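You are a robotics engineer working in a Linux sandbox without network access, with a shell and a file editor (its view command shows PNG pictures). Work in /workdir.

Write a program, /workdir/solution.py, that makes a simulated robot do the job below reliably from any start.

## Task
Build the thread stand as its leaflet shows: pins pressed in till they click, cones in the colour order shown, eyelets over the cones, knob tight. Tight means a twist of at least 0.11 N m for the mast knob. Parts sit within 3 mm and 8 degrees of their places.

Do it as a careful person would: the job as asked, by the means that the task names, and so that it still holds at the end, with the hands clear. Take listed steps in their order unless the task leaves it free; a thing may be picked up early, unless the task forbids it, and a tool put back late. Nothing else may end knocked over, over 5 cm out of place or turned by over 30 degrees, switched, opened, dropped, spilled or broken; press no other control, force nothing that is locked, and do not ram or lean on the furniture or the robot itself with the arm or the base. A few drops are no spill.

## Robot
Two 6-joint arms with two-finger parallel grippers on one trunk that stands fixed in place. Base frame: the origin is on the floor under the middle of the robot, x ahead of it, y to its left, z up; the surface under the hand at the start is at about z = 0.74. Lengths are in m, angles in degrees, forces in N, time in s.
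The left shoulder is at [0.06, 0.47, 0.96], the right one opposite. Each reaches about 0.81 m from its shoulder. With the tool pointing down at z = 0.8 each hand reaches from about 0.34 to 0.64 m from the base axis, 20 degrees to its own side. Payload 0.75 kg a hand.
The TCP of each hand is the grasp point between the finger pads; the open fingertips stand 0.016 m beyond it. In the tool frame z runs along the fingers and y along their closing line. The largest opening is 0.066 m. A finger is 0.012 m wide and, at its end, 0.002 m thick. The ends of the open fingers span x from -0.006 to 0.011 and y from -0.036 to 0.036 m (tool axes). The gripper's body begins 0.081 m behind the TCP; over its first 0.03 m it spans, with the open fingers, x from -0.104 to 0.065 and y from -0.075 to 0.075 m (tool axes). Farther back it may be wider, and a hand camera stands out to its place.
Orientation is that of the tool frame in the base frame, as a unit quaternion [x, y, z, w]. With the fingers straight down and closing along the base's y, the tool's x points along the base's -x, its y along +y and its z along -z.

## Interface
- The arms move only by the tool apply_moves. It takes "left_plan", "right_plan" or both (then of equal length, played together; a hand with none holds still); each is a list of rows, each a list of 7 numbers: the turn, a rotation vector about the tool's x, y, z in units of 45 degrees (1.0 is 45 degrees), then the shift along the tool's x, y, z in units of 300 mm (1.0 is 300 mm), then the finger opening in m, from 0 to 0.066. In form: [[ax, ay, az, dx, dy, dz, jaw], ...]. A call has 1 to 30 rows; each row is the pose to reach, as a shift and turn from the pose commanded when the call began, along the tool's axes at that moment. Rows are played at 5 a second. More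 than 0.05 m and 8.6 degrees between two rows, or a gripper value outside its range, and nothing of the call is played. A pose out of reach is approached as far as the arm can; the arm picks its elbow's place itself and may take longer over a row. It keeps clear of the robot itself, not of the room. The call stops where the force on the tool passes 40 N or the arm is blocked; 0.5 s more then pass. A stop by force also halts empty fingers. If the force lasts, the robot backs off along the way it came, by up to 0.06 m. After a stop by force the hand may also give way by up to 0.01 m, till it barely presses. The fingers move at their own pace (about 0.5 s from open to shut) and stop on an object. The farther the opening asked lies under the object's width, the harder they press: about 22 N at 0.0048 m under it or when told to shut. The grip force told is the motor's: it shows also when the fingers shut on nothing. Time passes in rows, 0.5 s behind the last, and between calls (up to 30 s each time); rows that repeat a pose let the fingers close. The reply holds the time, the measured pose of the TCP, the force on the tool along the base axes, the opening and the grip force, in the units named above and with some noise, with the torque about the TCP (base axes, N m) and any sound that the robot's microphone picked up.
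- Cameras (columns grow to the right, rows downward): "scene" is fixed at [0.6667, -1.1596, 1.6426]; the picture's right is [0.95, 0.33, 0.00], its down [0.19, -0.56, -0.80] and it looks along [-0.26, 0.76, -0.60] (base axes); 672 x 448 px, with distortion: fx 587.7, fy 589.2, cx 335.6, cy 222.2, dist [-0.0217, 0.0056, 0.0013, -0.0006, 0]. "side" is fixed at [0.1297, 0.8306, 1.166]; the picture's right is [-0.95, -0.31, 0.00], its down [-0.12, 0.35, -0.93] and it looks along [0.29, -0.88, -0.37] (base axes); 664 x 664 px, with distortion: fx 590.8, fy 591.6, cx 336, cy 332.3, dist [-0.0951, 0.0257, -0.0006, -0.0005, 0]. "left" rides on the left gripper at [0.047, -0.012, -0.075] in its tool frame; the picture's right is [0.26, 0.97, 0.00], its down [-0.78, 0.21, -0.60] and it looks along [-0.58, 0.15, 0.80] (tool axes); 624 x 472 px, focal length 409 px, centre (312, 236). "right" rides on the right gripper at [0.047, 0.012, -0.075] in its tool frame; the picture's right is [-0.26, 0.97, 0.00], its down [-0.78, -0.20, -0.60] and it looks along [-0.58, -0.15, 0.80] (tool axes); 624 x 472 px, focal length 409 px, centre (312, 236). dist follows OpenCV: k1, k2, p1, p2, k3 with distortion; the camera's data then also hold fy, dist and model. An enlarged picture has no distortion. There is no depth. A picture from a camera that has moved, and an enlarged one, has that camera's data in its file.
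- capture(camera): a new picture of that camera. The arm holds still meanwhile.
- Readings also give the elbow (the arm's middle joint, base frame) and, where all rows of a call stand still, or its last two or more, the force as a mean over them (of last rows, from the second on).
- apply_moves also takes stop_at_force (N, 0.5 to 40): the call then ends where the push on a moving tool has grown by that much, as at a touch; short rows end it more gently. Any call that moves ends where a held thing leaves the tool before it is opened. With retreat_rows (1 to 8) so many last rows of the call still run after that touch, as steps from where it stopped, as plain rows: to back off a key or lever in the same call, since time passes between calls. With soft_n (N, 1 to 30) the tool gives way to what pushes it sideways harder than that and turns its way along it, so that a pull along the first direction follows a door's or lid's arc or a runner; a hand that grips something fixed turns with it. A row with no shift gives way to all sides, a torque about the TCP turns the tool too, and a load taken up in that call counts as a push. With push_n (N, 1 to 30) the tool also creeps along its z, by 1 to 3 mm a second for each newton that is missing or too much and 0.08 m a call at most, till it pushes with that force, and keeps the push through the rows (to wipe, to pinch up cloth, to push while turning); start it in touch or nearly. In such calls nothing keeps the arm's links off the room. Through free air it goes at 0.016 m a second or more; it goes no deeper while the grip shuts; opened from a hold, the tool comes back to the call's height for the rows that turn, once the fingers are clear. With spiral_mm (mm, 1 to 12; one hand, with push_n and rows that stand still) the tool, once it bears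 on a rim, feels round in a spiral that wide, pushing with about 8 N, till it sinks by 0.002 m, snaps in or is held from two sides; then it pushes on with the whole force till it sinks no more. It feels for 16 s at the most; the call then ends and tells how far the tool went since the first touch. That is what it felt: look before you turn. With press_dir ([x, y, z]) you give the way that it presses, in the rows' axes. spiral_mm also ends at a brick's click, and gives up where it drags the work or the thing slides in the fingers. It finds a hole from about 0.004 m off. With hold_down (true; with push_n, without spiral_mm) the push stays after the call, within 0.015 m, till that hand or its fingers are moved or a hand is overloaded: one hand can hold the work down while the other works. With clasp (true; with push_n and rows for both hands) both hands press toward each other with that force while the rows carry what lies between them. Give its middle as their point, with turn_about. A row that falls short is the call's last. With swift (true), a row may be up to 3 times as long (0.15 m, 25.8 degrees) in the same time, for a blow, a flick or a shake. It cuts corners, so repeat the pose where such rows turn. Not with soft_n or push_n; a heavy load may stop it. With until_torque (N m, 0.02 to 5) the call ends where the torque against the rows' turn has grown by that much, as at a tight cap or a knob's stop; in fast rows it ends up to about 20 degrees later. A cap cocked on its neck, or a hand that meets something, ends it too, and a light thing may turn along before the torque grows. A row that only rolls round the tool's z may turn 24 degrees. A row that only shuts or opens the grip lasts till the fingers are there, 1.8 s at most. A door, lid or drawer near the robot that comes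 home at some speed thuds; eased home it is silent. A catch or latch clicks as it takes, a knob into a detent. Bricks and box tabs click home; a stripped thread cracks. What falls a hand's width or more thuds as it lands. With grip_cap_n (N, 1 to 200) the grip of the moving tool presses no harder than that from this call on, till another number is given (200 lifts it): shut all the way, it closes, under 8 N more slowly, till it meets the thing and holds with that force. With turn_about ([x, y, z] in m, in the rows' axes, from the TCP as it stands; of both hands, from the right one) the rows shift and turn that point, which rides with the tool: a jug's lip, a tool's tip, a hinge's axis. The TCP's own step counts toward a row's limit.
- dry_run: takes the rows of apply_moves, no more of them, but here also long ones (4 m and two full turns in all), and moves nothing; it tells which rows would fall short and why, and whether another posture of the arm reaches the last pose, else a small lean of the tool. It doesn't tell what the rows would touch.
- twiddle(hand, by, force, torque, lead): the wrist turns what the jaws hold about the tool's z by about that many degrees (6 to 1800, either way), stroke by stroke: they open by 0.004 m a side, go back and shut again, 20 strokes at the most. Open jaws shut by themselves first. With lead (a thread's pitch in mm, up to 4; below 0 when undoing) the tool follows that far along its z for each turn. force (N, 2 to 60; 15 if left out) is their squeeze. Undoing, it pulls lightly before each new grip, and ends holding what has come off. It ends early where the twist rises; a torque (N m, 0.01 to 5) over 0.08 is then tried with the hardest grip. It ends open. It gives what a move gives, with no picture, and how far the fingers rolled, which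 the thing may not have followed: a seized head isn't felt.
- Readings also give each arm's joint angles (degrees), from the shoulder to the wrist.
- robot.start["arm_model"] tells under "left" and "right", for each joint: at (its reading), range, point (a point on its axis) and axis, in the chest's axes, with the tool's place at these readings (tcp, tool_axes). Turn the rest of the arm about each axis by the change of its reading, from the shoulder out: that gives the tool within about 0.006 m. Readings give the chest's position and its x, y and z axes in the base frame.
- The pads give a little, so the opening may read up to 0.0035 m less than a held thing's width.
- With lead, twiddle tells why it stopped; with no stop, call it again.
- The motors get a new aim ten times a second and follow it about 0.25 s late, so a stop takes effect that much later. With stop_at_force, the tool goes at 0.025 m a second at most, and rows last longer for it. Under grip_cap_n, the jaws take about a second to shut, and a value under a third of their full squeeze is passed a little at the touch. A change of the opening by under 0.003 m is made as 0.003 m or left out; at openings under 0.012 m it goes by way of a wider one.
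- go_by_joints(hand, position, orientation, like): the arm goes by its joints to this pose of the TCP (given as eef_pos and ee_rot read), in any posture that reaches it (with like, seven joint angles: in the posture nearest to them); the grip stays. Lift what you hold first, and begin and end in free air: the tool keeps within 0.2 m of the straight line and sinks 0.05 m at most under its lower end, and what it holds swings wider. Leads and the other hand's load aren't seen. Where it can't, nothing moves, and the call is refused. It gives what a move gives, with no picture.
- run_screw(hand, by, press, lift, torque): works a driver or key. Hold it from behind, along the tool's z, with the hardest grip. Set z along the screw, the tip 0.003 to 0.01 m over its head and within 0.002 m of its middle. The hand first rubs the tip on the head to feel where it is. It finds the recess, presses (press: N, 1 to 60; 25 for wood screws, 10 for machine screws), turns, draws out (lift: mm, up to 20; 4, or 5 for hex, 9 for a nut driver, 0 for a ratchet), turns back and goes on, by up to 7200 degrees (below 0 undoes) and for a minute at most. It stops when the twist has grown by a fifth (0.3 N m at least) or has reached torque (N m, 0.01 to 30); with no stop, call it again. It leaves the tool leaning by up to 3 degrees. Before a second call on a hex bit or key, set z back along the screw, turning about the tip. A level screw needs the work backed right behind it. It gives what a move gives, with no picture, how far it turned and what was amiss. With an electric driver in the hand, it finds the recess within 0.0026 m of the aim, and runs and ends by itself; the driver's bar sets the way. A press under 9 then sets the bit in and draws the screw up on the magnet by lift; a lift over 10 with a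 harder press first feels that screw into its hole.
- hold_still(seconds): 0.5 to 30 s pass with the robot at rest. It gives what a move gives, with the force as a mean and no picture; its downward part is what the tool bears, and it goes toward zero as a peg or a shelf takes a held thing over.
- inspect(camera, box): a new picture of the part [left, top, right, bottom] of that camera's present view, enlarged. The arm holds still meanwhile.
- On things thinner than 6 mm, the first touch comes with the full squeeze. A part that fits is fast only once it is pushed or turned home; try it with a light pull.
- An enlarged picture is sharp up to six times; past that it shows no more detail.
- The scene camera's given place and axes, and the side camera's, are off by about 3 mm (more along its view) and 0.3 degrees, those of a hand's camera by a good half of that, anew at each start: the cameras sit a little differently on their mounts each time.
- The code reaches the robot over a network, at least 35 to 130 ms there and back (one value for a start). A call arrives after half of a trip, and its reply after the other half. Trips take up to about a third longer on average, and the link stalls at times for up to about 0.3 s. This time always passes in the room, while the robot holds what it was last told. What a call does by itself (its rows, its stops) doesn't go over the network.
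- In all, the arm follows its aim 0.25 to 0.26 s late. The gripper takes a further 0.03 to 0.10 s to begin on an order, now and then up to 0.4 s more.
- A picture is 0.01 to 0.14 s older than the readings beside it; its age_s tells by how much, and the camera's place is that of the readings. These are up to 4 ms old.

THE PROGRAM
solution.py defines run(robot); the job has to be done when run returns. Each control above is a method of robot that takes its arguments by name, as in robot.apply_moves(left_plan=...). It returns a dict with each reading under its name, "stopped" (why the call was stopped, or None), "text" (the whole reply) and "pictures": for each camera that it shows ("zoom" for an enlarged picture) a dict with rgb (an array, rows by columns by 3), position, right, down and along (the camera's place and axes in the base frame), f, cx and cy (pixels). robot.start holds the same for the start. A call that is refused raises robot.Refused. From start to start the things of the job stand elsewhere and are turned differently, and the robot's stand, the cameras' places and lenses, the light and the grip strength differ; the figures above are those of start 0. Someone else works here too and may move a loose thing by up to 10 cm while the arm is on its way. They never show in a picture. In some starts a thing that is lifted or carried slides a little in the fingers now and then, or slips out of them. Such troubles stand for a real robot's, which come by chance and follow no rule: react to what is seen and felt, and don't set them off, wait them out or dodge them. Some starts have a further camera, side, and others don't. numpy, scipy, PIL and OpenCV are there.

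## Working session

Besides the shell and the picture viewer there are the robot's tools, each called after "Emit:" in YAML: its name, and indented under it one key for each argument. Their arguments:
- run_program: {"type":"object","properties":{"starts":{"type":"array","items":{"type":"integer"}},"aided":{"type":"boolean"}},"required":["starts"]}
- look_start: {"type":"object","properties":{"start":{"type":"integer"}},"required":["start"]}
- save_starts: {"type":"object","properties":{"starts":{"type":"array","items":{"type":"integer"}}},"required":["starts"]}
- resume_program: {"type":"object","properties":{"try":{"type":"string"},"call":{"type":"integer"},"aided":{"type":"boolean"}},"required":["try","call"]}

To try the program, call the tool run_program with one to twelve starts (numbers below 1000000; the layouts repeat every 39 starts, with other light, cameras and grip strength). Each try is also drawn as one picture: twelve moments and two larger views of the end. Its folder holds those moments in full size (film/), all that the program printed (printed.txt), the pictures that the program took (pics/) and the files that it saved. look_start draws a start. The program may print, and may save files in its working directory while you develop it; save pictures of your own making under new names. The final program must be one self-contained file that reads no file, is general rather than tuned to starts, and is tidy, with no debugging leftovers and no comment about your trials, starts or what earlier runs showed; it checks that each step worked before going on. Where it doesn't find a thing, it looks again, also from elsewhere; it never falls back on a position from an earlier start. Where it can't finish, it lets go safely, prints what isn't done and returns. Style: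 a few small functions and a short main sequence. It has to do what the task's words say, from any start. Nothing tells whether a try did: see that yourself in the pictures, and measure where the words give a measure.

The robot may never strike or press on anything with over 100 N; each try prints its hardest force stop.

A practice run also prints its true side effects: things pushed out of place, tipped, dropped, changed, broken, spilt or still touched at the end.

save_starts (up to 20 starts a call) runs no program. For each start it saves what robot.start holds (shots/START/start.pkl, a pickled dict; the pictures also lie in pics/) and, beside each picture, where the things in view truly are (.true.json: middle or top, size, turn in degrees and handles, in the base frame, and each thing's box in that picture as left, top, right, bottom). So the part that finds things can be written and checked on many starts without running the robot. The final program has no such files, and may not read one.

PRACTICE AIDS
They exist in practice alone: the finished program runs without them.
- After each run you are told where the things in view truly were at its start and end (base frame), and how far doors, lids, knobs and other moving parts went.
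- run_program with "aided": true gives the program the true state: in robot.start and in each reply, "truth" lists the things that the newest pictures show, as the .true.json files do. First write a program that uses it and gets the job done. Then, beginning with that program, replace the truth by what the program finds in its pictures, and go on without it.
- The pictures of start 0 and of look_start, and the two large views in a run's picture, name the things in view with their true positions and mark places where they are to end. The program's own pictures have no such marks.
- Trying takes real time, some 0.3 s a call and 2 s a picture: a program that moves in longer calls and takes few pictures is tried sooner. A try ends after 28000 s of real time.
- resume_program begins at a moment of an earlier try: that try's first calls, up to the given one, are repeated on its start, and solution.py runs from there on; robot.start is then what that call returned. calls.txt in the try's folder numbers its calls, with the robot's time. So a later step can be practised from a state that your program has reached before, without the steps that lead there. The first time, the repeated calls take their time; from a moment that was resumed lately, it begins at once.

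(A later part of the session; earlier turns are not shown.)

```bash
cd /workdir && cat src/f_cell.py src/g_grasp.py
```

```text
# -------------------------------------------------------------------- cell

class Cell:
    """The two arms and all that is known of the things before them."""

    def __init__(self, robot):
        self.robot, self.belief, self.things, self.random = robot, Belief(), [], np.random.default_rng(0)
        self.arms = left, right = Arm(self, 'left'), Arm(self, 'right')
        left.other, right.other = right, left
        self.base, self.rack = Thing(self, 'base', BASE), Thing(self, 'rack', RACK)
        self.leaflet, self.mast = Thing(self, 'leaflet', LEAFLET), Thing(self, 'mast', MAST)
        self.pins, self.pads, self.holders = ([Thing(self, name, shape) for _ in HOLES] for name, shape in
                                              [('pin', PIN), ('felt pad', PAD), ('cone holder', HOLDER)])
        self.cones = [Thing(self, f'{colour} cone', shape) for colour, shape in CONES.items()]
        self.bobbin, self.bar = Thing(self, 'bobbin', BOBBIN), Thing(self, 'guide bar', BAR)
        self.knob = Thing(self, 'knob', KNOB)
        self.parts, self.rest = list(self.things), Thing(self, 'the rest', UNSEEN)
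        self.loose = self.parts[3:]
        self.rest.suppose(shift(TABLE * Z), 0)

    def vacant(self, points, but=None):
        """How far these points of the table lie from all things that are known."""
        points = points * (X + Y) + (TABLE + 5 * MM) * Z
        return np.min([thing.shape.distance(carry(inv(thing.pose()), points))
                       for thing in self.parts if thing is not but], 0)


def adopt(thing, views, poses, sigmas, least=.5, parent=None):
    """Takes for a thing the pose that the pictures bear out best; tells whether any is good enough."""
    belief, outcomes = thing.belief, [(.15, thing.origin, thing.parent, thing.belief.x, thing.belief.cov)]
    for pose in poses:
        belief.x, belief.cov = outcomes[0][3].copy(), outcomes[0][4].copy()
        thing.suppose(pose, sigmas, parent)
        counts = np.array([len(view.edges(thing, inv(view.camera()) @ pose)[0]) for view in views])
        order = np.argsort(-counts * thing.cell.random.uniform(.6, 1, len(views)))[:(counts > .4 * counts.max()).sum()]
        shares = np.array([measure(views[k], thing, least) for k in order])
        outcomes.append(((np.maximum(shares, .25) - least).sum(), thing.origin, parent, belief.x, belief.cov))
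    best = max(outcomes, key=lambda outcome: outcome[0])
    ADOPT(thing, outcomes)  # dev
    _, thing.origin, thing.parent, belief.x, belief.cov = best
    return best is not outcomes[0]


def seek(things, views, middle, reach):
    """Finds like things that stand on the table within reach of a point; gives those that were not found."""
    cell, shape, missing = things[0].cell, things[0].shape, []
    poses, slack = sightings(cell, views, shape, np.eye(4), middle, reach), 4 + 70 * shape.span * (not shape.round)
    for thing in things:
        poses = [pose for pose in poses if cell.vacant(pose[None, :3, 3], thing) > 5 * MM]
        tried = poses[:4] + [pose @ spin(2, np.pi) for pose in poses[:2] if not shape.round]
        if not adopt(thing, views, tried, (slack, slack, .2, .05, .05, 5 * (not shape.round))):
            missing.append(thing)
    return missing


# ------------------------------------------------------------------ survey

OUTLOOKS = [(.44, 60, -15, -50), (.5, 30, 5, 50), (.37, 60, -15, 25), (.3, 50, -15, 25), (.44, 30, -5, -50),
            (.22, 40, -15, -25), (.44, -20, -15, 50), (.3, -10, -5, 25), (.22, 0, -15, 0)]


def outlook(arm, reach, azimuth, tilt, turn):
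    inward = -np.sign(arm.shoulder[1]) * DEG
    return pointing((shift(arm.shoulder) @ spin(2, azimuth * inward) @ [reach, 0, .11, 1])[:3],
                    (azimuth + turn) * inward, tilt * DEG)


def park(arm):
    tool = outlook(arm, *OUTLOOKS[-1])
    if norm(tool - arm.pose()) > .1:
        go(arm, tool)


def park_both(first):
    with suppress(Trouble):
        park(first)
    park(first.other)
    park(first)


def look_round(arm, variety):
    """Pictures from high over an arm's half of the table."""
    views = []
    for spot in OUTLOOKS:
        with suppress(Trouble):
            go(arm, outlook(arm, *(spot + variety * arm.cell.random.uniform(-1, 1, 4) * [.03, 8, 5, 25])))
            views.append(arm.snap())
    return views


def find_base(cell, views):
    poses = sightings(cell, views, BASE, np.eye(4), np.array([.47, 0, 0]), (.2, .25))[:5]
    poses = [pose if pose[0, 0] > 0 else pose @ shift(.036 * X) @ spin(2, np.pi) for pose in poses]
    return adopt(cell.base, views, poses, (25, 25, .2, .02, .02, 4), .6)


def find_leaflet(cell, views):
    poses = [cell.base.pose() @ shift([x, y, .005]) @ spin(1, 30 * DEG) for x in (.12, .16) for y in (-.09, -.03, .03, .09)]
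    return adopt(cell.leaflet, views, poses, (15, 20, 1, .1, .3, 4))


def find_rods(cell, views):
    """Finds the mast at one end of the rack, and so the pins beside it."""
    ends = [cell.rack.pose() @ spin(2, turn) for turn in (0, np.pi)]
    if not adopt(cell.mast, views, [end @ shift([0, -.1, .004]) for end in ends], (1, 1, .3, .5, .5, 1.5), .35, cell.rack):
        return False
    end = min(ends, key=lambda end: (inv(end) @ cell.mast.pose())[1, 3])
    for k, pin in enumerate(cell.pins):
        pin.suppose(end @ shift([0, .1 - .05 * k, .004]), (.7, .7, .3, .7, .7, 0), cell.rack)
    return True


def recognise(cell, views):
    """Looks in the pictures for all that is not yet known; gives the names of what is still missing."""
    if not (cell.base.known or find_base(cell, views)):
        return ['base']
    if not cell.leaflet.known:
        find_leaflet(cell, views)
    for kind in [cell.holders, [cell.bar], [cell.rack], *([cone] for cone in cell.cones), cell.pads, [cell.knob], [cell.bobbin]]:
        if unknown := [thing for thing in kind if not thing.known]:
            seek(unknown, views, cell.base.point((30, 0, 0)), (.3, .6))
    if cell.rack.known and not cell.mast.known:
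        find_rods(cell, views)
    return [thing.name for thing in cell.things if not thing.known]


def survey(cell):
    park(cell.arms[1])
    views = []
    for variety in (0, 1, 1):
        for arm in cell.arms:
            views += look_round(arm, variety)
            if not variety:
                calibrate(arm, [view for view in views if view.arm is arm])
        if not (missing := recognise(cell, views)):
            cell.rest.shape = SURROUNDINGS
            cell.rest.suppose(cell.base.pose(), 0)
            return views
        print('missing', missing)  # dev
    raise Trouble('not found: ' + ', '.join(missing))


# ------------------------------------------------------------------ grasps

def grips(at, tilts, anchor=FINGERTIP, azimuth=0, cost=0):
    """Tool poses in a part's frame that bring a point of the fingers to a point given in mm, and their costs."""
    return [(pointing(np.array(at) * MM, azimuth * DEG, tilt * DEG) @ shift(-anchor), cost) for tilt in tilts]


def handling(width, force, likeness, *choices):
    """A part's width in mm, the squeeze in N that it gets, the turn in degrees that leaves it the same, and its grips."""
    poses, costs = map(np.array, zip(*sum(choices, [])))
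    turns = spin(2, np.arange(0, 360, likeness) * DEG)
    return SimpleNamespace(width=width * MM, force=force, turns=turns, grips=poses, costs=costs)


LOW_TILTS, LIFT = (12, 24, 33, 41, 48), .045
HANDLING = {
    PIN: handling(8, 200, 12, grips((0, 0, 52), (28, 37, 46, 55), FINGER_PAD), grips((0, 0, 64), (62, 70), cost=.5)),
    PAD: handling(58, 4, 8, grips((0, 0, 4.4), LOW_TILTS), grips((-6, 0, 4.4), (41, 50), cost=2)),
    HOLDER: handling(39, 15, 8, grips((0, 0, 22), LOW_TILTS, FINGER_PAD), grips((0, 0, 24), (52, 58), cost=.5)),
    BOBBIN: handling(21, 12, 4, grips((0, 0, 4.4), (*LOW_TILTS, 37))),
    MAST: handling(12, 200, 90, grips((0, 0, 140), (28, 37, 46, 55), FINGER_PAD), grips((0, 0, 110), (62, 70), cost=.5)),
    BAR: handling(18, 200, 360, *(grips((0, y, 4.6), LOW_TILTS, azimuth=azimuth, cost=(y / 45) ** 2)
                             for y in (0, -24, 24, -66, 66) for azimuth in (90, -90))),
    KNOB: handling(24, 15, 4, grips((0, 0, 6.5), LOW_TILTS)),
    **dict.fromkeys(CONES.values(), handling(45, 15, 12, grips((0, 0, 86), (*LOW_TILTS, 56), FINGER_PAD)))}


class Seat:
    """A place for a part on a parent thing. In mm: where, over what depth they mate and how far above it's let go."""

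    def __init__(self, parent, at, depth=0, drop=0, play=3, turned=np.eye(4), clicks=False, lean=0):
        self.parent, self.local = parent, shift(np.array(at) * MM) @ turned
        self.depth, self.drop, self.play, self.clicks = depth * MM, drop * MM, play * MM, clicks
        self.lean = lean * DEG

    def pose(self, height=0.):
        return shift(height * Z) @ self.parent.pose() @ self.local

    def leaning(self, arm, lean, ahead):
        """Tips a part toward the robot and moves it the other way, in the direction in which an arm yields most."""
        way = unit(X + Y * np.sign(arm.shoulder))
        return twist(np.r_[ahead * way, lean * np.cross(way, Z)])


def opening(thing, spare):
    return min(HANDLING[thing.shape].width + spare, OPEN)


def lift(thing):
    """How far a thing has to be lifted to come free."""
    return max(LIFT, (thing.seat.pose(thing.seat.depth + .015) - thing.pose())[2, 3] if thing.seat else 0)


def rate(arm, thing, pose, rise, holds=None, spare=.016, skip=()):
    """What it costs to hold a thing at a pose, by grip and turn; infinite where the arm can't come, lift and leave."""
    ways = HANDLING[thing.shape]
    holds = ways.grips if holds is None else holds
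    tools = pose @ ways.turns @ holds[:, None]
    stops = np.stack([shift(k * rise * Z) @ tools for k in (0, .5, 1)] + [tools @ shift(-k * Z) for k in (.025, .05)], 2)
    q = solve(arm.root(), stops)
    margins = np.minimum(q - LOWEST, HIGHEST - q).min(2)
    costs = np.exp(-np.maximum(margins, 0) / (8 * DEG)).sum(-1) + .25 * q[:, :, 0, 3] ** 2 + .3 * tools[..., 2, 2]
    fine = (margins > 1.5 * DEG).all(-1) & (np.ptp(q, axis=2).max(-1) < 45 * DEG) & (tools[..., 2, 2] < -.2)
    if fine.any():
        gap, radii = gaps(arm, q[fine], opening(thing, spare), skip, loaded=False)
        costs[fine] += .03 * (np.maximum(1 - gap / np.minimum(3 * radii, .018), 0) ** 2).sum((1, 2))
        fine[fine] = (gap > np.minimum(.3 * radii - .5 * MM, 3 * MM)).all((1, 2))
    return np.where(fine, costs + .3, np.inf)


def rate_seat(arm, thing, seat, holds=None):
    costs = rate(arm, thing, seat.pose(seat.drop), seat.depth - seat.drop + .015, holds, .006, [thing])
    if seat.lean:
        costs += rate(arm, thing, seat.pose(seat.depth) @ seat.leaning(arm, seat.lean, 0), .015, holds, 0, [thing]) / 3
    return costs


def relays(thing):
    """Places where one hand may leave a thing for the next."""
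    cell = thing.cell
    if thing.shape is PIN:
        seats = [Seat(cell.base, at - 13 * Z, 13, 2, 1) for at in HOLES]
        return [seat for seat in seats if min(norm(pin.point() - seat.pose()[:3, 3]) for pin in cell.pins) > .02]
    turns = [spin(2, k * np.pi / 4) for k in range(8)]
    rests = {MAST: [turn @ shift([-.11, 0, .006]) @ spin(1, np.pi / 2) for turn in turns], BAR: turns}
    seats = [Seat(cell.base, (x, y, 0), turned=rest) for rest in rests.get(thing.shape, turns[:1])
             for x in (-100, -140, -180) for y in range(-200, 201, 40)]
    outlines = carry(np.array([seat.pose() for seat in seats]), thing.shape.edges[::7, 0])
    on_table = carry(inv(cell.base.pose()), outlines)[..., 0].min(1) > -.225
    room = np.minimum(cell.vacant(outlines, thing).min(1), .04) * on_table
    merit = room - .05 * np.abs(outlines[..., 1].mean(1)) + cell.random.uniform(0, .004, len(seats))
    return [seats[k] for k in np.argsort(-merit)[:10] if room[k] > .015]


def options(thing, seat, onward=0):
    """Ways to bring a thing to a seat: their cost, the thing, the arm, the grip and the seat."""
    for arm in thing.cell.arms:
        if thing.parent is arm:
            yield rate_seat(arm, thing, seat, inv(thing.local())[None]).min() + onward, thing, arm, None, seat
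        elif not arm.other.held:
            costs = rate_seat(arm, thing, seat).min(1) + onward
            if np.isfinite(costs).any():
                costs += rate(arm, thing, thing.pose(), lift(thing)).min(1) + HANDLING[thing.shape].costs
            yield costs.min(), thing, arm, costs.argmin(), seat


def aside(thing):
    """The relay that a thing is brought to most easily."""
    ways = [way for seat in relays(thing) for way in options(thing, seat)]
    if not ways:
        raise Trouble(f'no room to set the {thing.name} down')
    return min(ways, key=lambda way: way[0])[-1]


def plan(things, goal):
    """The best way to bring one of these things to the goal, or to a relay on the way there."""
    ways, cell = [way for thing in things for way in options(thing, goal)], goal.parent.cell
    if min(way[0] for way in ways) > 4:
        last = [rate_seat(arm, things[0], goal).min(1) for arm in cell.arms]
        thing = min(things, key=lambda thing: norm(thing.point() - cell.base.point((-100, 0, 0))))
        for seat in relays(thing):
            onward = min((rate_seat(arm, thing, seat).min(1) + cost).min() for arm, cost in zip(cell.arms, last))
            ways += options(thing, seat, min(onward, 50) + 3)
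    cost, *way = min(ways, key=lambda way: way[0])
    if np.isinf(cost):
        raise Trouble(f'no way to bring the {things[0].name} to its place')
    PLAN(cost, *way, goal)  # dev
    return way
```

```bash
cd /workdir && cat src/h_handle.py
```

```text
# ---------------------------------------------------------------- handling

IN_HAND, ON_TABLE = np.array([2, .3, 2, .7, 3, .7]), np.array([3, 3, .2, .1, .1, 2])
MOVES = {True: (IN_HAND, np.array([7, .5, 7, 1, 10, 1])), False: (.4 * ON_TABLE, np.array([9, 9, 5, 2, 2, 6]))}
WOBBLE = {MAST: (0, 0, 0, .2, .2, 1), BAR: (.2, .2, .1, .3, .3, 1.5)}


def locate(thing, views):
    """Fits a thing to pictures, allowing for a small move and for a big one; tells whether it showed."""
    belief, outcomes = thing.belief, []
    x, cov, (small, big) = belief.x, belief.cov, MOVES[thing.parent in thing.cell.arms]
    for sigmas, least, order in [(small, .4, views), (big, .45, views), (big, .45, views[::-1])]:
        belief.x, belief.cov = x.copy(), cov.copy()
        for move in (sigmas, .3 * small):
            thing.loosen(move)
            shares = [measure(view, thing, least) for view in order]
        outcomes.append((sum(shares) - least * (1 + np.count_nonzero(shares)) / 2, belief.x, belief.cov))
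        LOCATE(thing, shares)  # dev
        if min(shares) > .6:
            break
    merit, belief.x, belief.cov = max(outcomes, key=lambda outcome: outcome[0])
    return merit > 0


def look(arms, thing, point, half):
    """Measures all that lies round a point, in whole and in enlarged pictures; tells whether a thing showed."""
    LOOK(arms, thing, point, half)  # dev
    near = [other for other in thing.cell.parts if other is not thing and other.parent not in other.cell.arms
            and other.shape.distance(carry(inv(other.pose()), point[None])) < half + .06]
    for other in near:
        other.loosen(np.multiply(WOBBLE.get(other.shape, 0), other.placed))
    views = [arm.snap() for arm in arms[::-1]]
    for view, other in product(views, near):
        measure(view, other, .4)
    zooms = [view.enlarged(point, half) for view in views]
    for view, other in product(zooms, near):
        measure(view, other, .4)
    return locate(thing, views + zooms)


def watch(arm, thing, point):
    """Brings a free arm to where its camera sees a point across the other camera's line of sight."""
    cell, other, count, arm.jaw = arm.cell, arm.other, 600, OPEN
    turn, tilt, distance, right, down = cell.random.uniform((-1, -.2, .15, -.14, -.4), (1, 1.1, .36, .14, .15), (count, 5)).T
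    tools = pointing(0 * Z, heading(point - arm.shoulder) + turn, tilt)
    cameras, rays = tools @ arm.mount(), unit(np.c_[right, down, np.ones(count)])
    tools = shift(point - carry(cameras, (rays * distance[:, None])[:, None])[:, 0]) @ tools
    q = solve(arm.root(), tools)
    fine = reachable(q)
    fine[fine] = clearance(arm, q[fine]) > .04
    eyes, hand = (tools @ arm.mount())[fine, :3, 3], body(other, other.joints(), other.gap, loaded=False)
    marks = point + np.concatenate([around(5) * .008 + Z * z for z in (.001, .012, .024)])
    own = unit(point - (other.pose() @ other.mount())[:3, 3])
    merits = [in_sight(cell, eye, marks, hand, [thing]).mean() * norm(np.cross(own, unit(point - eye))) ** 2
              * (1 - .5 * unit(point - eye)[2] ** 2) / (.2 + norm(point - eye)) for eye in eyes]
    for k in np.argsort(merits)[:-4:-1]:
        with suppress(Trouble):
            go(arm, tools[fine][k])
            WATCH(arm, merits[k], eyes[k] - point)  # dev
            return True
    return False


def lower(arm, tool, slack):
    """Lowers the tool step by step till it's near a pose; gives how far above that it stops."""
    stalls, height = 0, (arm.pose() - tool)[2, 3]
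    while stalls < 3 and height > slack:
        arm.slide(shift(max(height - .012, 0) * Z) @ tool, .1, push=-2.5 * stalls * Z, free=False)
        before, height = height, (arm.pose() - tool)[2, 3]
        stalls = stalls + 1 if height > before - 2 * MM else 0
        SHOW(arm, f'lower {height / MM:.1f}', tool)  # dev
    return height


def pick(arm, thing, grip):
    ways, support = HANDLING[thing.shape], thing.parent
    hold = ways.turns[rate(arm, thing, thing.pose(), lift(thing), ways.grips[[grip]]).argmin()] @ ways.grips[grip]
    arm.jaw = opening(thing, .016)
    go(arm, thing.pose() @ hold @ shift(-.05 * Z))
    thing.loosen(ON_TABLE * (thing.pose()[2, 3] < TABLE + .003))
    if not look([arm], thing, (thing.pose() @ hold)[:3, 3], .03 + ways.width / 2):
        raise Trouble(f'the {thing.name} is not where it was')
    tool, height = thing.pose() @ hold, lift(thing)
    arm.settle(shift(.012 * Z) @ tool, (1.5 * MM, 5 * MM), legs=[(arm.line(shift(.017 * Z) @ tool), .5)])
    if lower(arm, shift(-.5 * MM * Z) @ tool, 1.5 * MM) > 4.5 * MM:
        raise Trouble(f'the fingers do not get round the {thing.name}')
    SEE(thing.cell, 'before grip', tool[:3, 3])  # dev
    arm.grip(0, grip_cap_n=ways.force)
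    SHOW(arm, 'gripped')  # dev
    if not .7 * ways.width - MM < arm.gap < ways.width + 3 * MM:
        raise Trouble(f'the {thing.name} was missed')
    thing.suppose(arm.pose() @ inv(ways.grips[grip]), IN_HAND, arm)
    thing.seat = None
    if not arm.slide(shift(height * Z) @ arm.pose(), .35, free=False):
        raise Trouble(f'the {thing.name} could not be lifted')
    if support is thing.cell.rack:
        support.loosen(ON_TABLE * [1, 1, 0, 0, 0, .5])


def sight(arms, thing, seat, height):
    """Measures a thing against its seat; gives its height over it."""
    half = .018 + HANDLING[thing.shape].width / 2
    if not look(arms, thing, seat.pose(height)[:3, 3], half):
        raise Trouble(f'the {thing.name} is not where it should be')
    WHERE(thing, seat)  # dev
    return (thing.pose() - seat.pose())[2, 3]


def enter(arms, thing, seat, tool):
    """Sets a held thing just over its seat and lowers it, and again where it comes to rest on a rim."""
    arm, height = arms[0], seat.depth
    for _ in range(15):
        sight(arms, thing, seat, height + .006)
        lean = seat.lean * (height == seat.depth)
        hover = tool(height + .015, lean)
        if (np.abs(hover - arm.pose())[:3] > [.08, .08, .08, .012]).any():
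            arm.settle(hover, (4 * MM, 6 * MM), thing.local()[:3, 3])
            continue
        arm.settle(tool(height + 3 * MM, lean, .029 * lean), (seat.play, 3.5 * MM), thing.local()[:3, 3])
        if lean:
            lower(arm, tool(height - 3 * MM, lean, 5 * MM), 4.5 * MM)
            arm.slide(tool(height - 3 * MM, lean, -6 * MM), .08, free=False)
            arm.slide(tool(height - 6 * MM, 0, -4 * MM), .1, free=False)
        SEE(thing.cell, 'over mouth', seat.pose(height)[:3, 3])  # dev
        lower(arm, tool(max(height - 7 * MM, seat.drop)), 2 * MM)
        if not seat.depth:
            return
        if sight(arms, thing, seat, height) < max(height - 3.5 * MM, seat.drop + 3 * MM):
            height = seat.drop + lower(arm, tool(seat.drop), 2 * MM)
            if height < seat.drop + 4 * MM:
                return
        arm.slide(tool(height + .01), .3)
    raise Trouble(f'the {thing.name} does not go in')


def press(arm, tool):
    """Presses down harder and harder; tells whether something clicked."""
    for force in range(8, 44, 4):
        arm.slide(tool, .08, push=-force * Z, free=False)
        SHOW(arm, f'press {force}', tool)  # dev
        if arm.reply.get('heard') or arm.reply['stopped']:
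            break
    clicked = bool(arm.reply.get('heard'))
    arm.slide(shift(2 * MM * Z) @ arm.pose(), .08, free=False)
    return clicked


def put(arm, thing, seat):
    def tool(height, lean=0, ahead=0):
        return seat.pose(height) @ seat.leaning(arm, lean, ahead) @ turn @ inv(thing.local())

    turn = HANDLING[thing.shape].turns[rate_seat(arm, thing, seat, inv(thing.local())[None]).argmin()]
    go(arm, tool(seat.depth + .015, seat.lean))
    arms = [arm, arm.other] if seat.depth and watch(arm.other, thing, seat.pose(seat.depth)[:3, 3]) else [arm]
    enter(arms, thing, seat, tool)
    if seat.clicks and not press(arm, tool(0)):
        raise Trouble(f'the {thing.name} did not click')
    SEE(thing.cell, 'lowered', seat.pose()[:3, 3])  # dev
    thing.suppose(seat.pose(), (1, 1, 1.5, .5, .5, 1) if seat.depth else ON_TABLE, seat.parent)
    thing.seat = seat
    arm.grip(opening(thing, .006))
    arm.slide(arm.pose() @ shift(-.05 * Z), .5)
    thing.cell.base.loosen((.7, .7, 0, 0, 0, .2))
    sight(arms, thing, seat, min(thing.shape.edges[:, 0, 2].max(), .1) * .7)


def find_again(thing, seat):
    """Looks from above for a thing that is not where it was thought to be: at its seat, then ever farther off."""
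    cell, last, views = thing.cell, thing.point(), []
    thing.suppose(shift(-Z), 0)
    for variety, reach in [(0, .15), (1, .3), (1, .9)]:
        for arm in sorted(cell.arms, key=lambda arm: norm(arm.shoulder - last)):
            views += look_round(arm, variety)
            mated = [seat.pose(height) for height in np.arange(0, seat.depth, .012)]
            thing.seat = seat if adopt(thing, views, mated, (1, 1, 4, 2, 2, 1), parent=seat.parent) else None
            if thing.seat or not seek([thing], views, last, reach):
                return
    raise Trouble(f'the {thing.name} is lost')


def recover(arm, thing, seat):
    """Gets clear after a mishap, and finds out where the thing is now."""
    if arm.held and arm.gap < .6 * HANDLING[thing.shape].width:
        thing.suppose(thing.pose(), ON_TABLE)
    if not arm.held:
        arm.grip(opening(thing, .016))
        arm.slide(arm.pose() @ shift(-.03 * Z), .5)
    for height in (.1, .05):
        with suppress(Trouble):
            go(arm, shift(height * Z) @ arm.pose())
            break
    if not arm.held:
        park_both(arm)
        if thing.parent is not thing.cell.rack:
            find_again(thing, seat)


def install(things, goal):
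    """Brings one of these like things to a seat, by way of a relay if need be, and tries again after a mishap."""
    things = [thing for thing in things if not thing.placed]
    for _ in range(8):
        thing, arm, grip, seat = plan(things, goal)
        try:
            if thing.parent is not arm:
                pick(arm, thing, grip)
            put(arm, thing, seat)
            park_both(arm.other)
        except Trouble as trouble:
            print(f'Trying again: {trouble}.')
            MISHAP(arm, thing)  # dev
            recover(arm, thing, seat)
        if thing.seat is goal and (thing.pose() - goal.pose())[2, 3] < 3 * MM:
            if goal.depth:
                thing.placed = True
                thing.suppose(goal.pose(), (goal.play / MM / 4, goal.play / MM / 4, .1, .3, .3, 1), goal.parent)
            return
        things = [thing]
    raise Trouble(f'the {things[0].name} is not in its place')
```

```bash
cd /workdir && cat src/i_job.py src/dev.py exp/common.py exp/full.py exp/r.py build.py
```

```text
# -------------------------------------------------------------------- knob

KNOB_HOLDS = np.array([pose for pose, _ in grips((4, 0, 8), (41, 48, 54))])
BAR_LEVEL, KNOB_LEVEL, THREAD = 200, 212, 6


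def sweep(knob):
    """The arm, and its tool poses round the knob's axis, that give the longest clockwise stroke."""
    turns, sweeps = HANDLING[KNOB].turns, []
    for arm in knob.cell.arms:
        for hold, costs in zip(KNOB_HOLDS, rate(arm, knob, shift(knob.point()), .01, KNOB_HOLDS, skip=[knob])):
            for first in range(len(turns)):
                order = first - np.arange(len(turns))
                sweeps.append((arm, turns[order[:np.isfinite(costs[order]).argmin()][1:-2]] @ hold))
    return max(sweeps, key=lambda way: len(way[1]))


def swing_to(arm, knob, tools, first, half=.04):
    """Swings the open fingers round the knob to one of the tool poses, and measures the knob there."""
    now = norm(tools[:, :3, :3] - arm.pose()[:3, :3], axis=(1, 2)).argmin()
    way = np.linspace(now, first - 1, abs(now - first + 1) + 1).round().astype(int)
    q = solve(arm.root(), shift(knob.point()) @ tools)
    arm.follow((q[way], .9), (q[[first]], .1))
    knob.loosen((.2, .2, .4, .2, .2, 0))
    if not look([arm], knob, knob.point(), half):
        raise Trouble('the knob is not on the mast')


def wind(arm, knob, tools, squeeze, **limit):
    """Takes the knob at the first tool pose, turns it through the others and lets go; tells whether it resisted."""
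    start = shift(knob.point()) @ tools[0]
    if norm((start - arm.pose())[:3, 3]) > 2 * MM:
        arm.settle(start, (1.2 * MM, 2 * MM))
    arm.grip(0, grip_cap_n=squeeze)
    SHOW(arm, 'wind from', start)  # dev
    axis = knob.point() + ((arm.pose() - start)[2, 3] - 1.5 * MM) * Z
    turned = arm.follow((solve(arm.root(), shift(axis) @ tools), .6 if limit else 1), free=False, **limit)
    SHOW(arm, f'wound {limit} h {(knob.local()[2, 3] / MM - KNOB_LEVEL):.1f} skew {skew(knob.cell) / DEG:.1f}', shift(axis) @ tools[-1])  # dev
    arm.grip(opening(knob, .016))
    return not turned


def skew(cell):
    return heading((inv(cell.base.pose()) @ cell.bar.pose())[:3, 0])


def screw_down(arm, knob, tools):
    """Runs the knob down with a light grip, then turns it with a hard one until it has resisted twice."""
    strokes, stops = 90 / (len(tools) - 2), 0
    for _ in range(int(.9 * THREAD * strokes)):
        swing_to(arm, knob, tools, 1)
        wind(arm, knob, tools[1:], 12)
    for _ in range(int(THREAD * strokes)):
        swing_to(arm, knob, tools, 1)
        resisted = wind(arm, knob, tools[1:9] if stops else tools[1:], 200, until_torque=.19 if stops else .1)
        stops = (stops + 1) * resisted
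        if stops > 1 and knob.local()[2, 3] < (KNOB_LEVEL + 3) * MM:
            return
    raise Trouble('the knob does not get tight')


def tighten(knob):
    """Screws the knob tight, then eases the bar, which it drags along, back over the cones."""
    arm, tools = sweep(knob)
    if len(tools) < 7:
        raise Trouble('no room to turn the knob')
    arm.jaw = opening(knob, .016)
    go(arm, shift(knob.point()) @ tools[0] @ shift(-.05 * Z))
    look([arm], knob, knob.point(), .04)
    arm.slide(shift(knob.point()) @ tools[0], .3)
    screw_down(arm, knob, tools)
    for _ in range(3):
        swing_to(arm, knob, tools, 4, .12)
        if abs(error := skew(knob.cell)) < 1.5 * DEG:
            break
        wind(arm, knob, spin(2, np.linspace(0, -.7 * error, 4)) @ tools[4], 5, until_torque=.05)
    arm.slide(arm.pose() @ shift(-.05 * Z), .5)


# --------------------------------------------------------------------- job

def read_colours(cell, views):
    """Sorts the cones from left to right, as in the leaflet's drawing of the stand from above."""
    rings = (np.outer(-74 - 34.5 * np.arange(4), Y)[:, None] + 38 * Z + 7 * np.roll(around(16), 1, 1)) * MM
    tones = np.full((len(views), 64, 3), np.nan)
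    for view, tone in zip(views, tones):
        points = carry(inv(view.camera()) @ cell.leaflet.pose(), rings.reshape(-1, 3))
        seen = view.shows(points, [cell.leaflet])
        tone[seen] = view.tones(view.pixels(points[seen]))
    inks = np.nanmedian(tones.reshape(-1, 4, 16, 3), (0, 2))
    if np.isnan(inks).any():
        raise Trouble('the colour order cannot be read')
    cell.cones = max(permutations(cell.cones), key=lambda cones: (inks * [cone.shape.paint for cone in cones]).sum())
    print('Colour order:', ', '.join(cone.name for cone in cell.cones))


def steps(cell):
    """The leaflet's steps: the things to choose from, and the seat. What they would wall in is moved out first."""
    base, mast, order = cell.base, cell.mast, (1, 2, 0, 3)
    for thing in (cell.bobbin, cell.knob):
        if (np.abs(thing.point() - base.point((80, 0, 0)))[:2] < (.12, .22)).all():
            yield [thing], aside(thing)
    for y in ROW:
        yield cell.pins, Seat(base, (0, y, 3.6), 18.4, 7, 1, clicks=True)
    pins = sorted(cell.pins, key=lambda pin: -pin.point()[1])
    for k in order:
        yield cell.pads, Seat(pins[k], (0, 0, 18.4), 85, 3, 1.5)
    for k in order:
        yield cell.holders, Seat(pins[k], (0, 0, 26.4), 77, 3, 1)
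    yield [cell.bobbin], Seat(base, PEG, 18, 10, .5)
    yield [mast], Seat(base, SOCKET - 18 * Z, 18, 1, 1.5, lean=10)
    for k in order:
        yield [cell.cones[k]], Seat(pins[k], (0, 0, 26.4), 77, 3, 2)
    yield [cell.bar], Seat(mast, (0, 0, BAR_LEVEL), 24, 2, .5)
    yield [cell.knob], Seat(mast, (0, 0, KNOB_LEVEL + THREAD), THREAD, 1, .7)


def stand_clear(cell):
    """Sets down what a hand still holds and takes both hands away."""
    for arm in cell.arms:
        with suppress(Trouble, cell.robot.Refused):
            if thing := arm.held:
                put(arm, thing, aside(thing))
        with suppress(Trouble, cell.robot.Refused):
            arm.grip(max(arm.jaw, arm.gap + .01))
            park(arm)


def run(robot):
    cell = Cell(robot)
    try:
        read_colours(cell, survey(cell))
        for things, seat in steps(cell):
            install(things, seat)
        tighten(cell.knob)
        print('The thread stand is built.')
    except (Trouble, robot.Refused) as trouble:
        left = [thing.name for thing in cell.loose if not thing.placed]
        print(f'Stopped: {trouble}. Not done:', ', '.join(left + ['tightening the knob']))
    stand_clear(cell)
# development hooks (never part of the final file)
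import pickle, os, time
np.set_printoptions(precision=3, suppress=True, linewidth=170)
_st = dict(n=0, last=None, lag=[], save=True, verbose=True)
def TRACE(view, uv, met, w): _st['last'] = (view, uv, met, w)
def NOTE(thing, share, change, after, least):
    last, _st['last'] = _st['last'], None
    if last is None or change is None:
        if _st['verbose']: print('   fit', thing.name, 'not in view')
        return
    view, uv, met, w = last; _st['n'] += 1
    if _st['verbose']: print(f"   fit {_st['n']} {view.arm.side[0]} {thing.name} share {share:.2f} n {len(uv)} w {norm(w):.1f} d {(change[:3]/MM).round(1)} {(change[3:]/DEG).round(1)} sd {(np.sqrt(np.diag(after))/np.repeat([MM,DEG],3)).round(2)}", '' if share >= least else 'FAIL')
    if _st['save']:
        im = view.rgb[..., ::-1].copy()
        for p, m in zip(uv, met): cv2.circle(im, (int(p[0]*16), int(p[1]*16)), 14, (0, 255, 0) if m > .5 else (0, 0, 255), -1, cv2.LINE_AA, 4)
        cv2.putText(im, f"{_st['n']} {thing.name} {share:.2f}", (4, 465), 0, .7, (0, 255, 255), 2)
        os.makedirs('fits', exist_ok=True); cv2.imwrite(f"fits/{_st['n']:03d}.jpg", im)
def LAG(arm, wanted, ways, ok): pass
def SHOW(arm, tag='', goal=None):
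    r = arm.reply; T = arm.pose()
    print(f"{r['time_s']:.1f} {arm.side[0]} {tag} p {(T[:3,3]/MM).round(1)}", '' if goal is None else f"err {((T-goal)[:3,3]/MM).round(1)} {(untwist(T@inv(goal))[3:]/DEG).round(1)}", 'F', arm.force, 'M', r[arm.side+'_moment'], 'gap', arm.gap, r[arm.side+'_finger_force'], r['stopped'] or '', {k: v for k, v in r.items() if not k.startswith(('left', 'right', 'chest')) and k not in ('text', 'pictures', 'truth', 'time_s', 'stopped')} or '')
def TRUTH(reply, name): return [t for t in reply.get('truth', []) if name in t['name']]
def FIXED(robot, cam, P, half):
    pic = robot.start['pictures'][cam] if cam in robot.start.get('pictures', {}) else robot.capture(camera=cam)['pictures'][cam]
    Q = carry(inv(camera_pose(pic)), np.array([P], float))[0]; u, v = Q[:2]/Q[2]*pic['f']+[pic['cx'], pic['cy']]
    H, W = pic['rgb'].shape[:2]; k = half*pic['f']/Q[2]
    return robot.inspect(camera=cam, box=[float(x) for x in (max(0, u-k*W/H), max(0, v-k), min(W, u+k*W/H), min(H, v+k))])
import builtins
_log = open('log.txt', 'w') if 'runs' in os.getcwd() else None
def print(*a, **k):
    builtins.print(*a, **k, file=_log, flush=True) if _log else builtins.print(*a, **k)
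def SIGHT(kept):
    if _st['verbose']: print('   sightings', [np.round(k, 3).tolist() for k in kept[:7]])
def ADOPT(thing, outcomes):
    if _st.get('adopt', True): print('   adopt', thing.name, [(round(float(o[0]), 2), ((o[1][:2, 3] + o[3][thing.slots][:2]) / MM).round().astype(int).tolist()) for o in outcomes[1:]])
def PLAN(cost, thing, arm, grip, seat, goal):
    _st['plan'] = cost; g = None if grip is None else HANDLING[thing.shape].grips[grip]
    if _st.get('plans', True): print(f"PLAN {thing.name} at {(thing.point()/MM).round()} {arm.side} cost {cost:.1f}", '' if g is None else f"tilt {np.arccos(-g[2,2])/DEG:.0f} off {g[1,3]/MM:.0f}", 'goal' if seat is goal else 'relay', (seat.local[:3,3]/MM).round())
def WATCH(arm, merit, d): print(f'   watch {arm.side} merit {merit:.2f} az {heading(d)/DEG:.0f} el {np.arcsin(unit(d)[2])/DEG:.0f} dist {norm(d):.2f}')
def WHERE(thing, seat):
    slots = np.union1d(thing.ancestry(), seat.parent.ancestry()); T, _, S = thing.belief.predict(lambda x: inv(seat.parent.pose(x) @ seat.local) @ thing.pose(x), slots)
    R = T[:3, :3]; print('   where', thing.name, (T[:3, 3]/MM).round(1), 'lean', (T[:2, 2]/DEG).round(1), 'yaw', round(heading(T[:3, 0])/DEG, 1), 'sd', (np.sqrt(np.diag(R@S[:3, :3]@R.T))/MM).round(2), 'own', (thing.belief.x[thing.slots]/np.repeat([MM, DEG], 3)).round(1))
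def SEE(cell, tag, P):
    if _st.get('see'):
        cam = 'side' if 'side' in _st.get('cams', ()) else 'scene'; r = FIXED(cell.robot, cam, P, .07); _st['n'] += 1
        im = r['pictures']['zoom']['rgb'][..., ::-1].copy(); cv2.putText(im, f"{_st['n']} {tag}", (4, 25), 0, .8, (0, 255, 255), 2); os.makedirs('see', exist_ok=True); cv2.imwrite(f"see/{_st['n']:03d}.jpg", im)
def MISHAP(arm, thing):
    SHOW(arm, 'MISHAP ' + thing.name); print('   believed', (thing.point()/MM).round(), 'text:', arm.reply['text'][:300].replace('\n', ' '))
    r = arm.robot.capture(camera='scene'); print('   truth', [(t['name'], t.get('centre'), t.get('size'), t.get('yaw')) for t in r.get('truth', []) if thing.name.split()[-1] in t['name']])
    _st['n'] += 1; os.makedirs('see', exist_ok=True); cv2.imwrite(f"see/{_st['n']:04d}_mishap.jpg", r['pictures']['scene']['rgb'][..., ::-1])
    if 'save_state' in globals(): save_state(arm.cell, f"mishap{_st['n']}")
def LOCATE(thing, shares):
    if _st.get('locate', True): print('   locate', thing.name, np.round(shares, 2), 'own', (thing.belief.x[thing.slots]/np.repeat([MM, DEG], 3)).round(1))
def LOOK(arms, thing, point, half):
    if _st.get('record') and 'dump' in globals():
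        os.makedirs('looks', exist_ok=True); dump(thing.cell, f"looks/{_st['calls']}", (thing.cell, arms, thing, point, half)); print('   LOOK', _st['calls'], thing.name)
class Counting:
    def __init__(s,robot,n=0): s._r=robot; _st['calls']=n
    def __getattr__(s,k):
        v=getattr(s._r,k)
        if not callable(v) or k=='Refused': return v
        def f(**kw): _st['calls']+=1; return v(**kw)
        return f
class _P(pickle.Pickler):
    def persistent_id(s,o):
        if isinstance(o,type) and o.__name__ in('Cell','Arm','Thing','Belief','View','Shape','Seat'): return ('class',o.__name__)
        if o is s.robot: return ('robot',)
        if isinstance(o,Shape):
            for k,v in list(globals().items())+list(CONES.items()):
                if v is o: return ('shape',k)
class _U(pickle.Unpickler):
    def persistent_load(s,p): return s.robot if p[0]=='robot' else CONES[p[1]] if p[1] in CONES else globals()[p[1]]
def save_state(c,name):
    with open(name+'.state','wb') as f: p=_P(f); p.robot=c.robot; p.dump((c,_st.get('calls')))
    print('STATE',name,'call',_st.get('calls'))
def dump(c,name,what):
    with open(name,'wb') as f: p=_P(f); p.robot=c.robot; p.dump(what)
def load_state(robot,path,take=True):
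    u=_U(open('/workdir/runs/'+path+'.state','rb')); u.robot=robot=Counting(robot); c,_st['calls']=u.load()
    for t in c.things: t.__dict__.setdefault('seat',None)
    if take:
        for a in c.arms: a.take(robot.start)
    return c
def gaze0(arm, P, dist, az, tilt, px=(0,-.3)):
    T = pointing(0*Z, az*DEG, tilt*DEG); C = T@arm.mount()
    return shift(np.array(P)-carry(C, unit(np.array([[*px,1.]]))*dist)[0])@T
def radial(arm,P): return heading(np.array(P)-arm.shoulder)/DEG
def zoom0(arm, P, half):
    Q = carry(inv(arm.pose()@arm.mount()), np.array([P]))[0]; u,v = Q[:2]/Q[2]*408.7+[312,236]; k=min(max(half*408.7/Q[2],40),235)
    u=np.clip(u,k*1.32,624-k*1.32); v=np.clip(v,k,472-k)
    return arm.snap([max(0,u-k*1.32),max(0,v-k),min(624,u+k*1.32),min(472,v+k)])
_run,_install,_survey,_Cell,_tighten,_steps=run,install,survey,Cell,tighten,steps
def go_on(robot,state=None,last=None,**st):
    """Runs the real main; with a state, from after that state's step on."""
    global install,survey,Cell,tighten,read_colours,steps
    st={**dict(save=True,verbose=True,see=False,adopt=True,record=True),**st}
    class Done(Exception): pass
    def survey(c):
        _st.update(save=False,verbose=False,adopt=False); views=_survey(c); _st.update(st); return views
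    def steps(c):
        if not state: c.step=0; save_state(c,'s0')
        for things,seat in _steps(c):
            on=[t for t in things if t.placed and t.parent is seat.parent and norm((t.local()-seat.local)[:3,3])<.01]
            if not on and not all(t.placed for t in things): yield things,seat
    def install(things,seat):
        c=things[0].cell; c.step+=1; print('STEP',c.step,things[0].name,f'cpu {time.process_time():.0f} wall {time.time()-t0:.0f}')
        _install(things,seat); save_state(c,f's{c.step}')
        if c.step==last: raise Done
    def tighten(knob):
        print('STEP tighten',f'cpu {time.process_time():.0f} wall {time.time()-t0:.0f}'); _tighten(knob); print('STEP end',f'cpu {time.process_time():.0f} wall {time.time()-t0:.0f}')
    t0=time.time(); _st['cams']=list(robot.start.get('pictures',{}))
    if state:
        c=load_state(robot,state); _st.update(st); Cell=lambda robot:c; survey=read_colours=lambda *a:None
    else: robot=Counting(robot)
    try: _run(robot)
    except Done: pass
def run(robot): go_on(robot)
def run(robot):
    c=load_state(robot,'037_start0/s4'); arm=c.arms[0]
    for x,y,tilt,az in [(.213,-.005,12,-114),(.213,-.005,12,-70),(.213,-.005,33,-90),(.24,0,12,-114),(.27,0,12,-114),(.213,.08,12,-90),(.213,.16,12,-90),(.17,.2,12,-90),(.213,-.1,24,-80)]:
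        goal=pointing(np.array([x,y,.759]),az*DEG,tilt*DEG); st=untwist(inv(arm.read_pose)@goal)
        r=robot.dry_run(left_plan=[[*(st[3:]/(45*DEG)),*(st[:3]/.3),.06]]); _st['calls']+=1
        print(x,y,tilt,az,(solve(arm.read_root,goal)/DEG).round(),r['text'][:330].replace('\n',' '))
    HANDLING[PAD].force=12
    go_on(Counting(robot,217),'037_start0/s4',last=8)
import sys, glob
final = sys.argv[1] == 'final'
text = ''.join(open(f).read() for f in sorted(glob.glob('/workdir/src/?_*.py')))
if final:
    text = ''.join(l for l in text.splitlines(True) if not l.rstrip().endswith('# dev'))
else:
    text += '\n\n' + open('/workdir/src/dev.py').read()
    for f in sys.argv[1:]:
        if f != 'dev': text += '\n\n' + open(f).read()
open('/workdir/solution.py', 'w').write(text)
compile(text, 'solution.py', 'exec'); print(len(text.splitlines()), 'lines')
```

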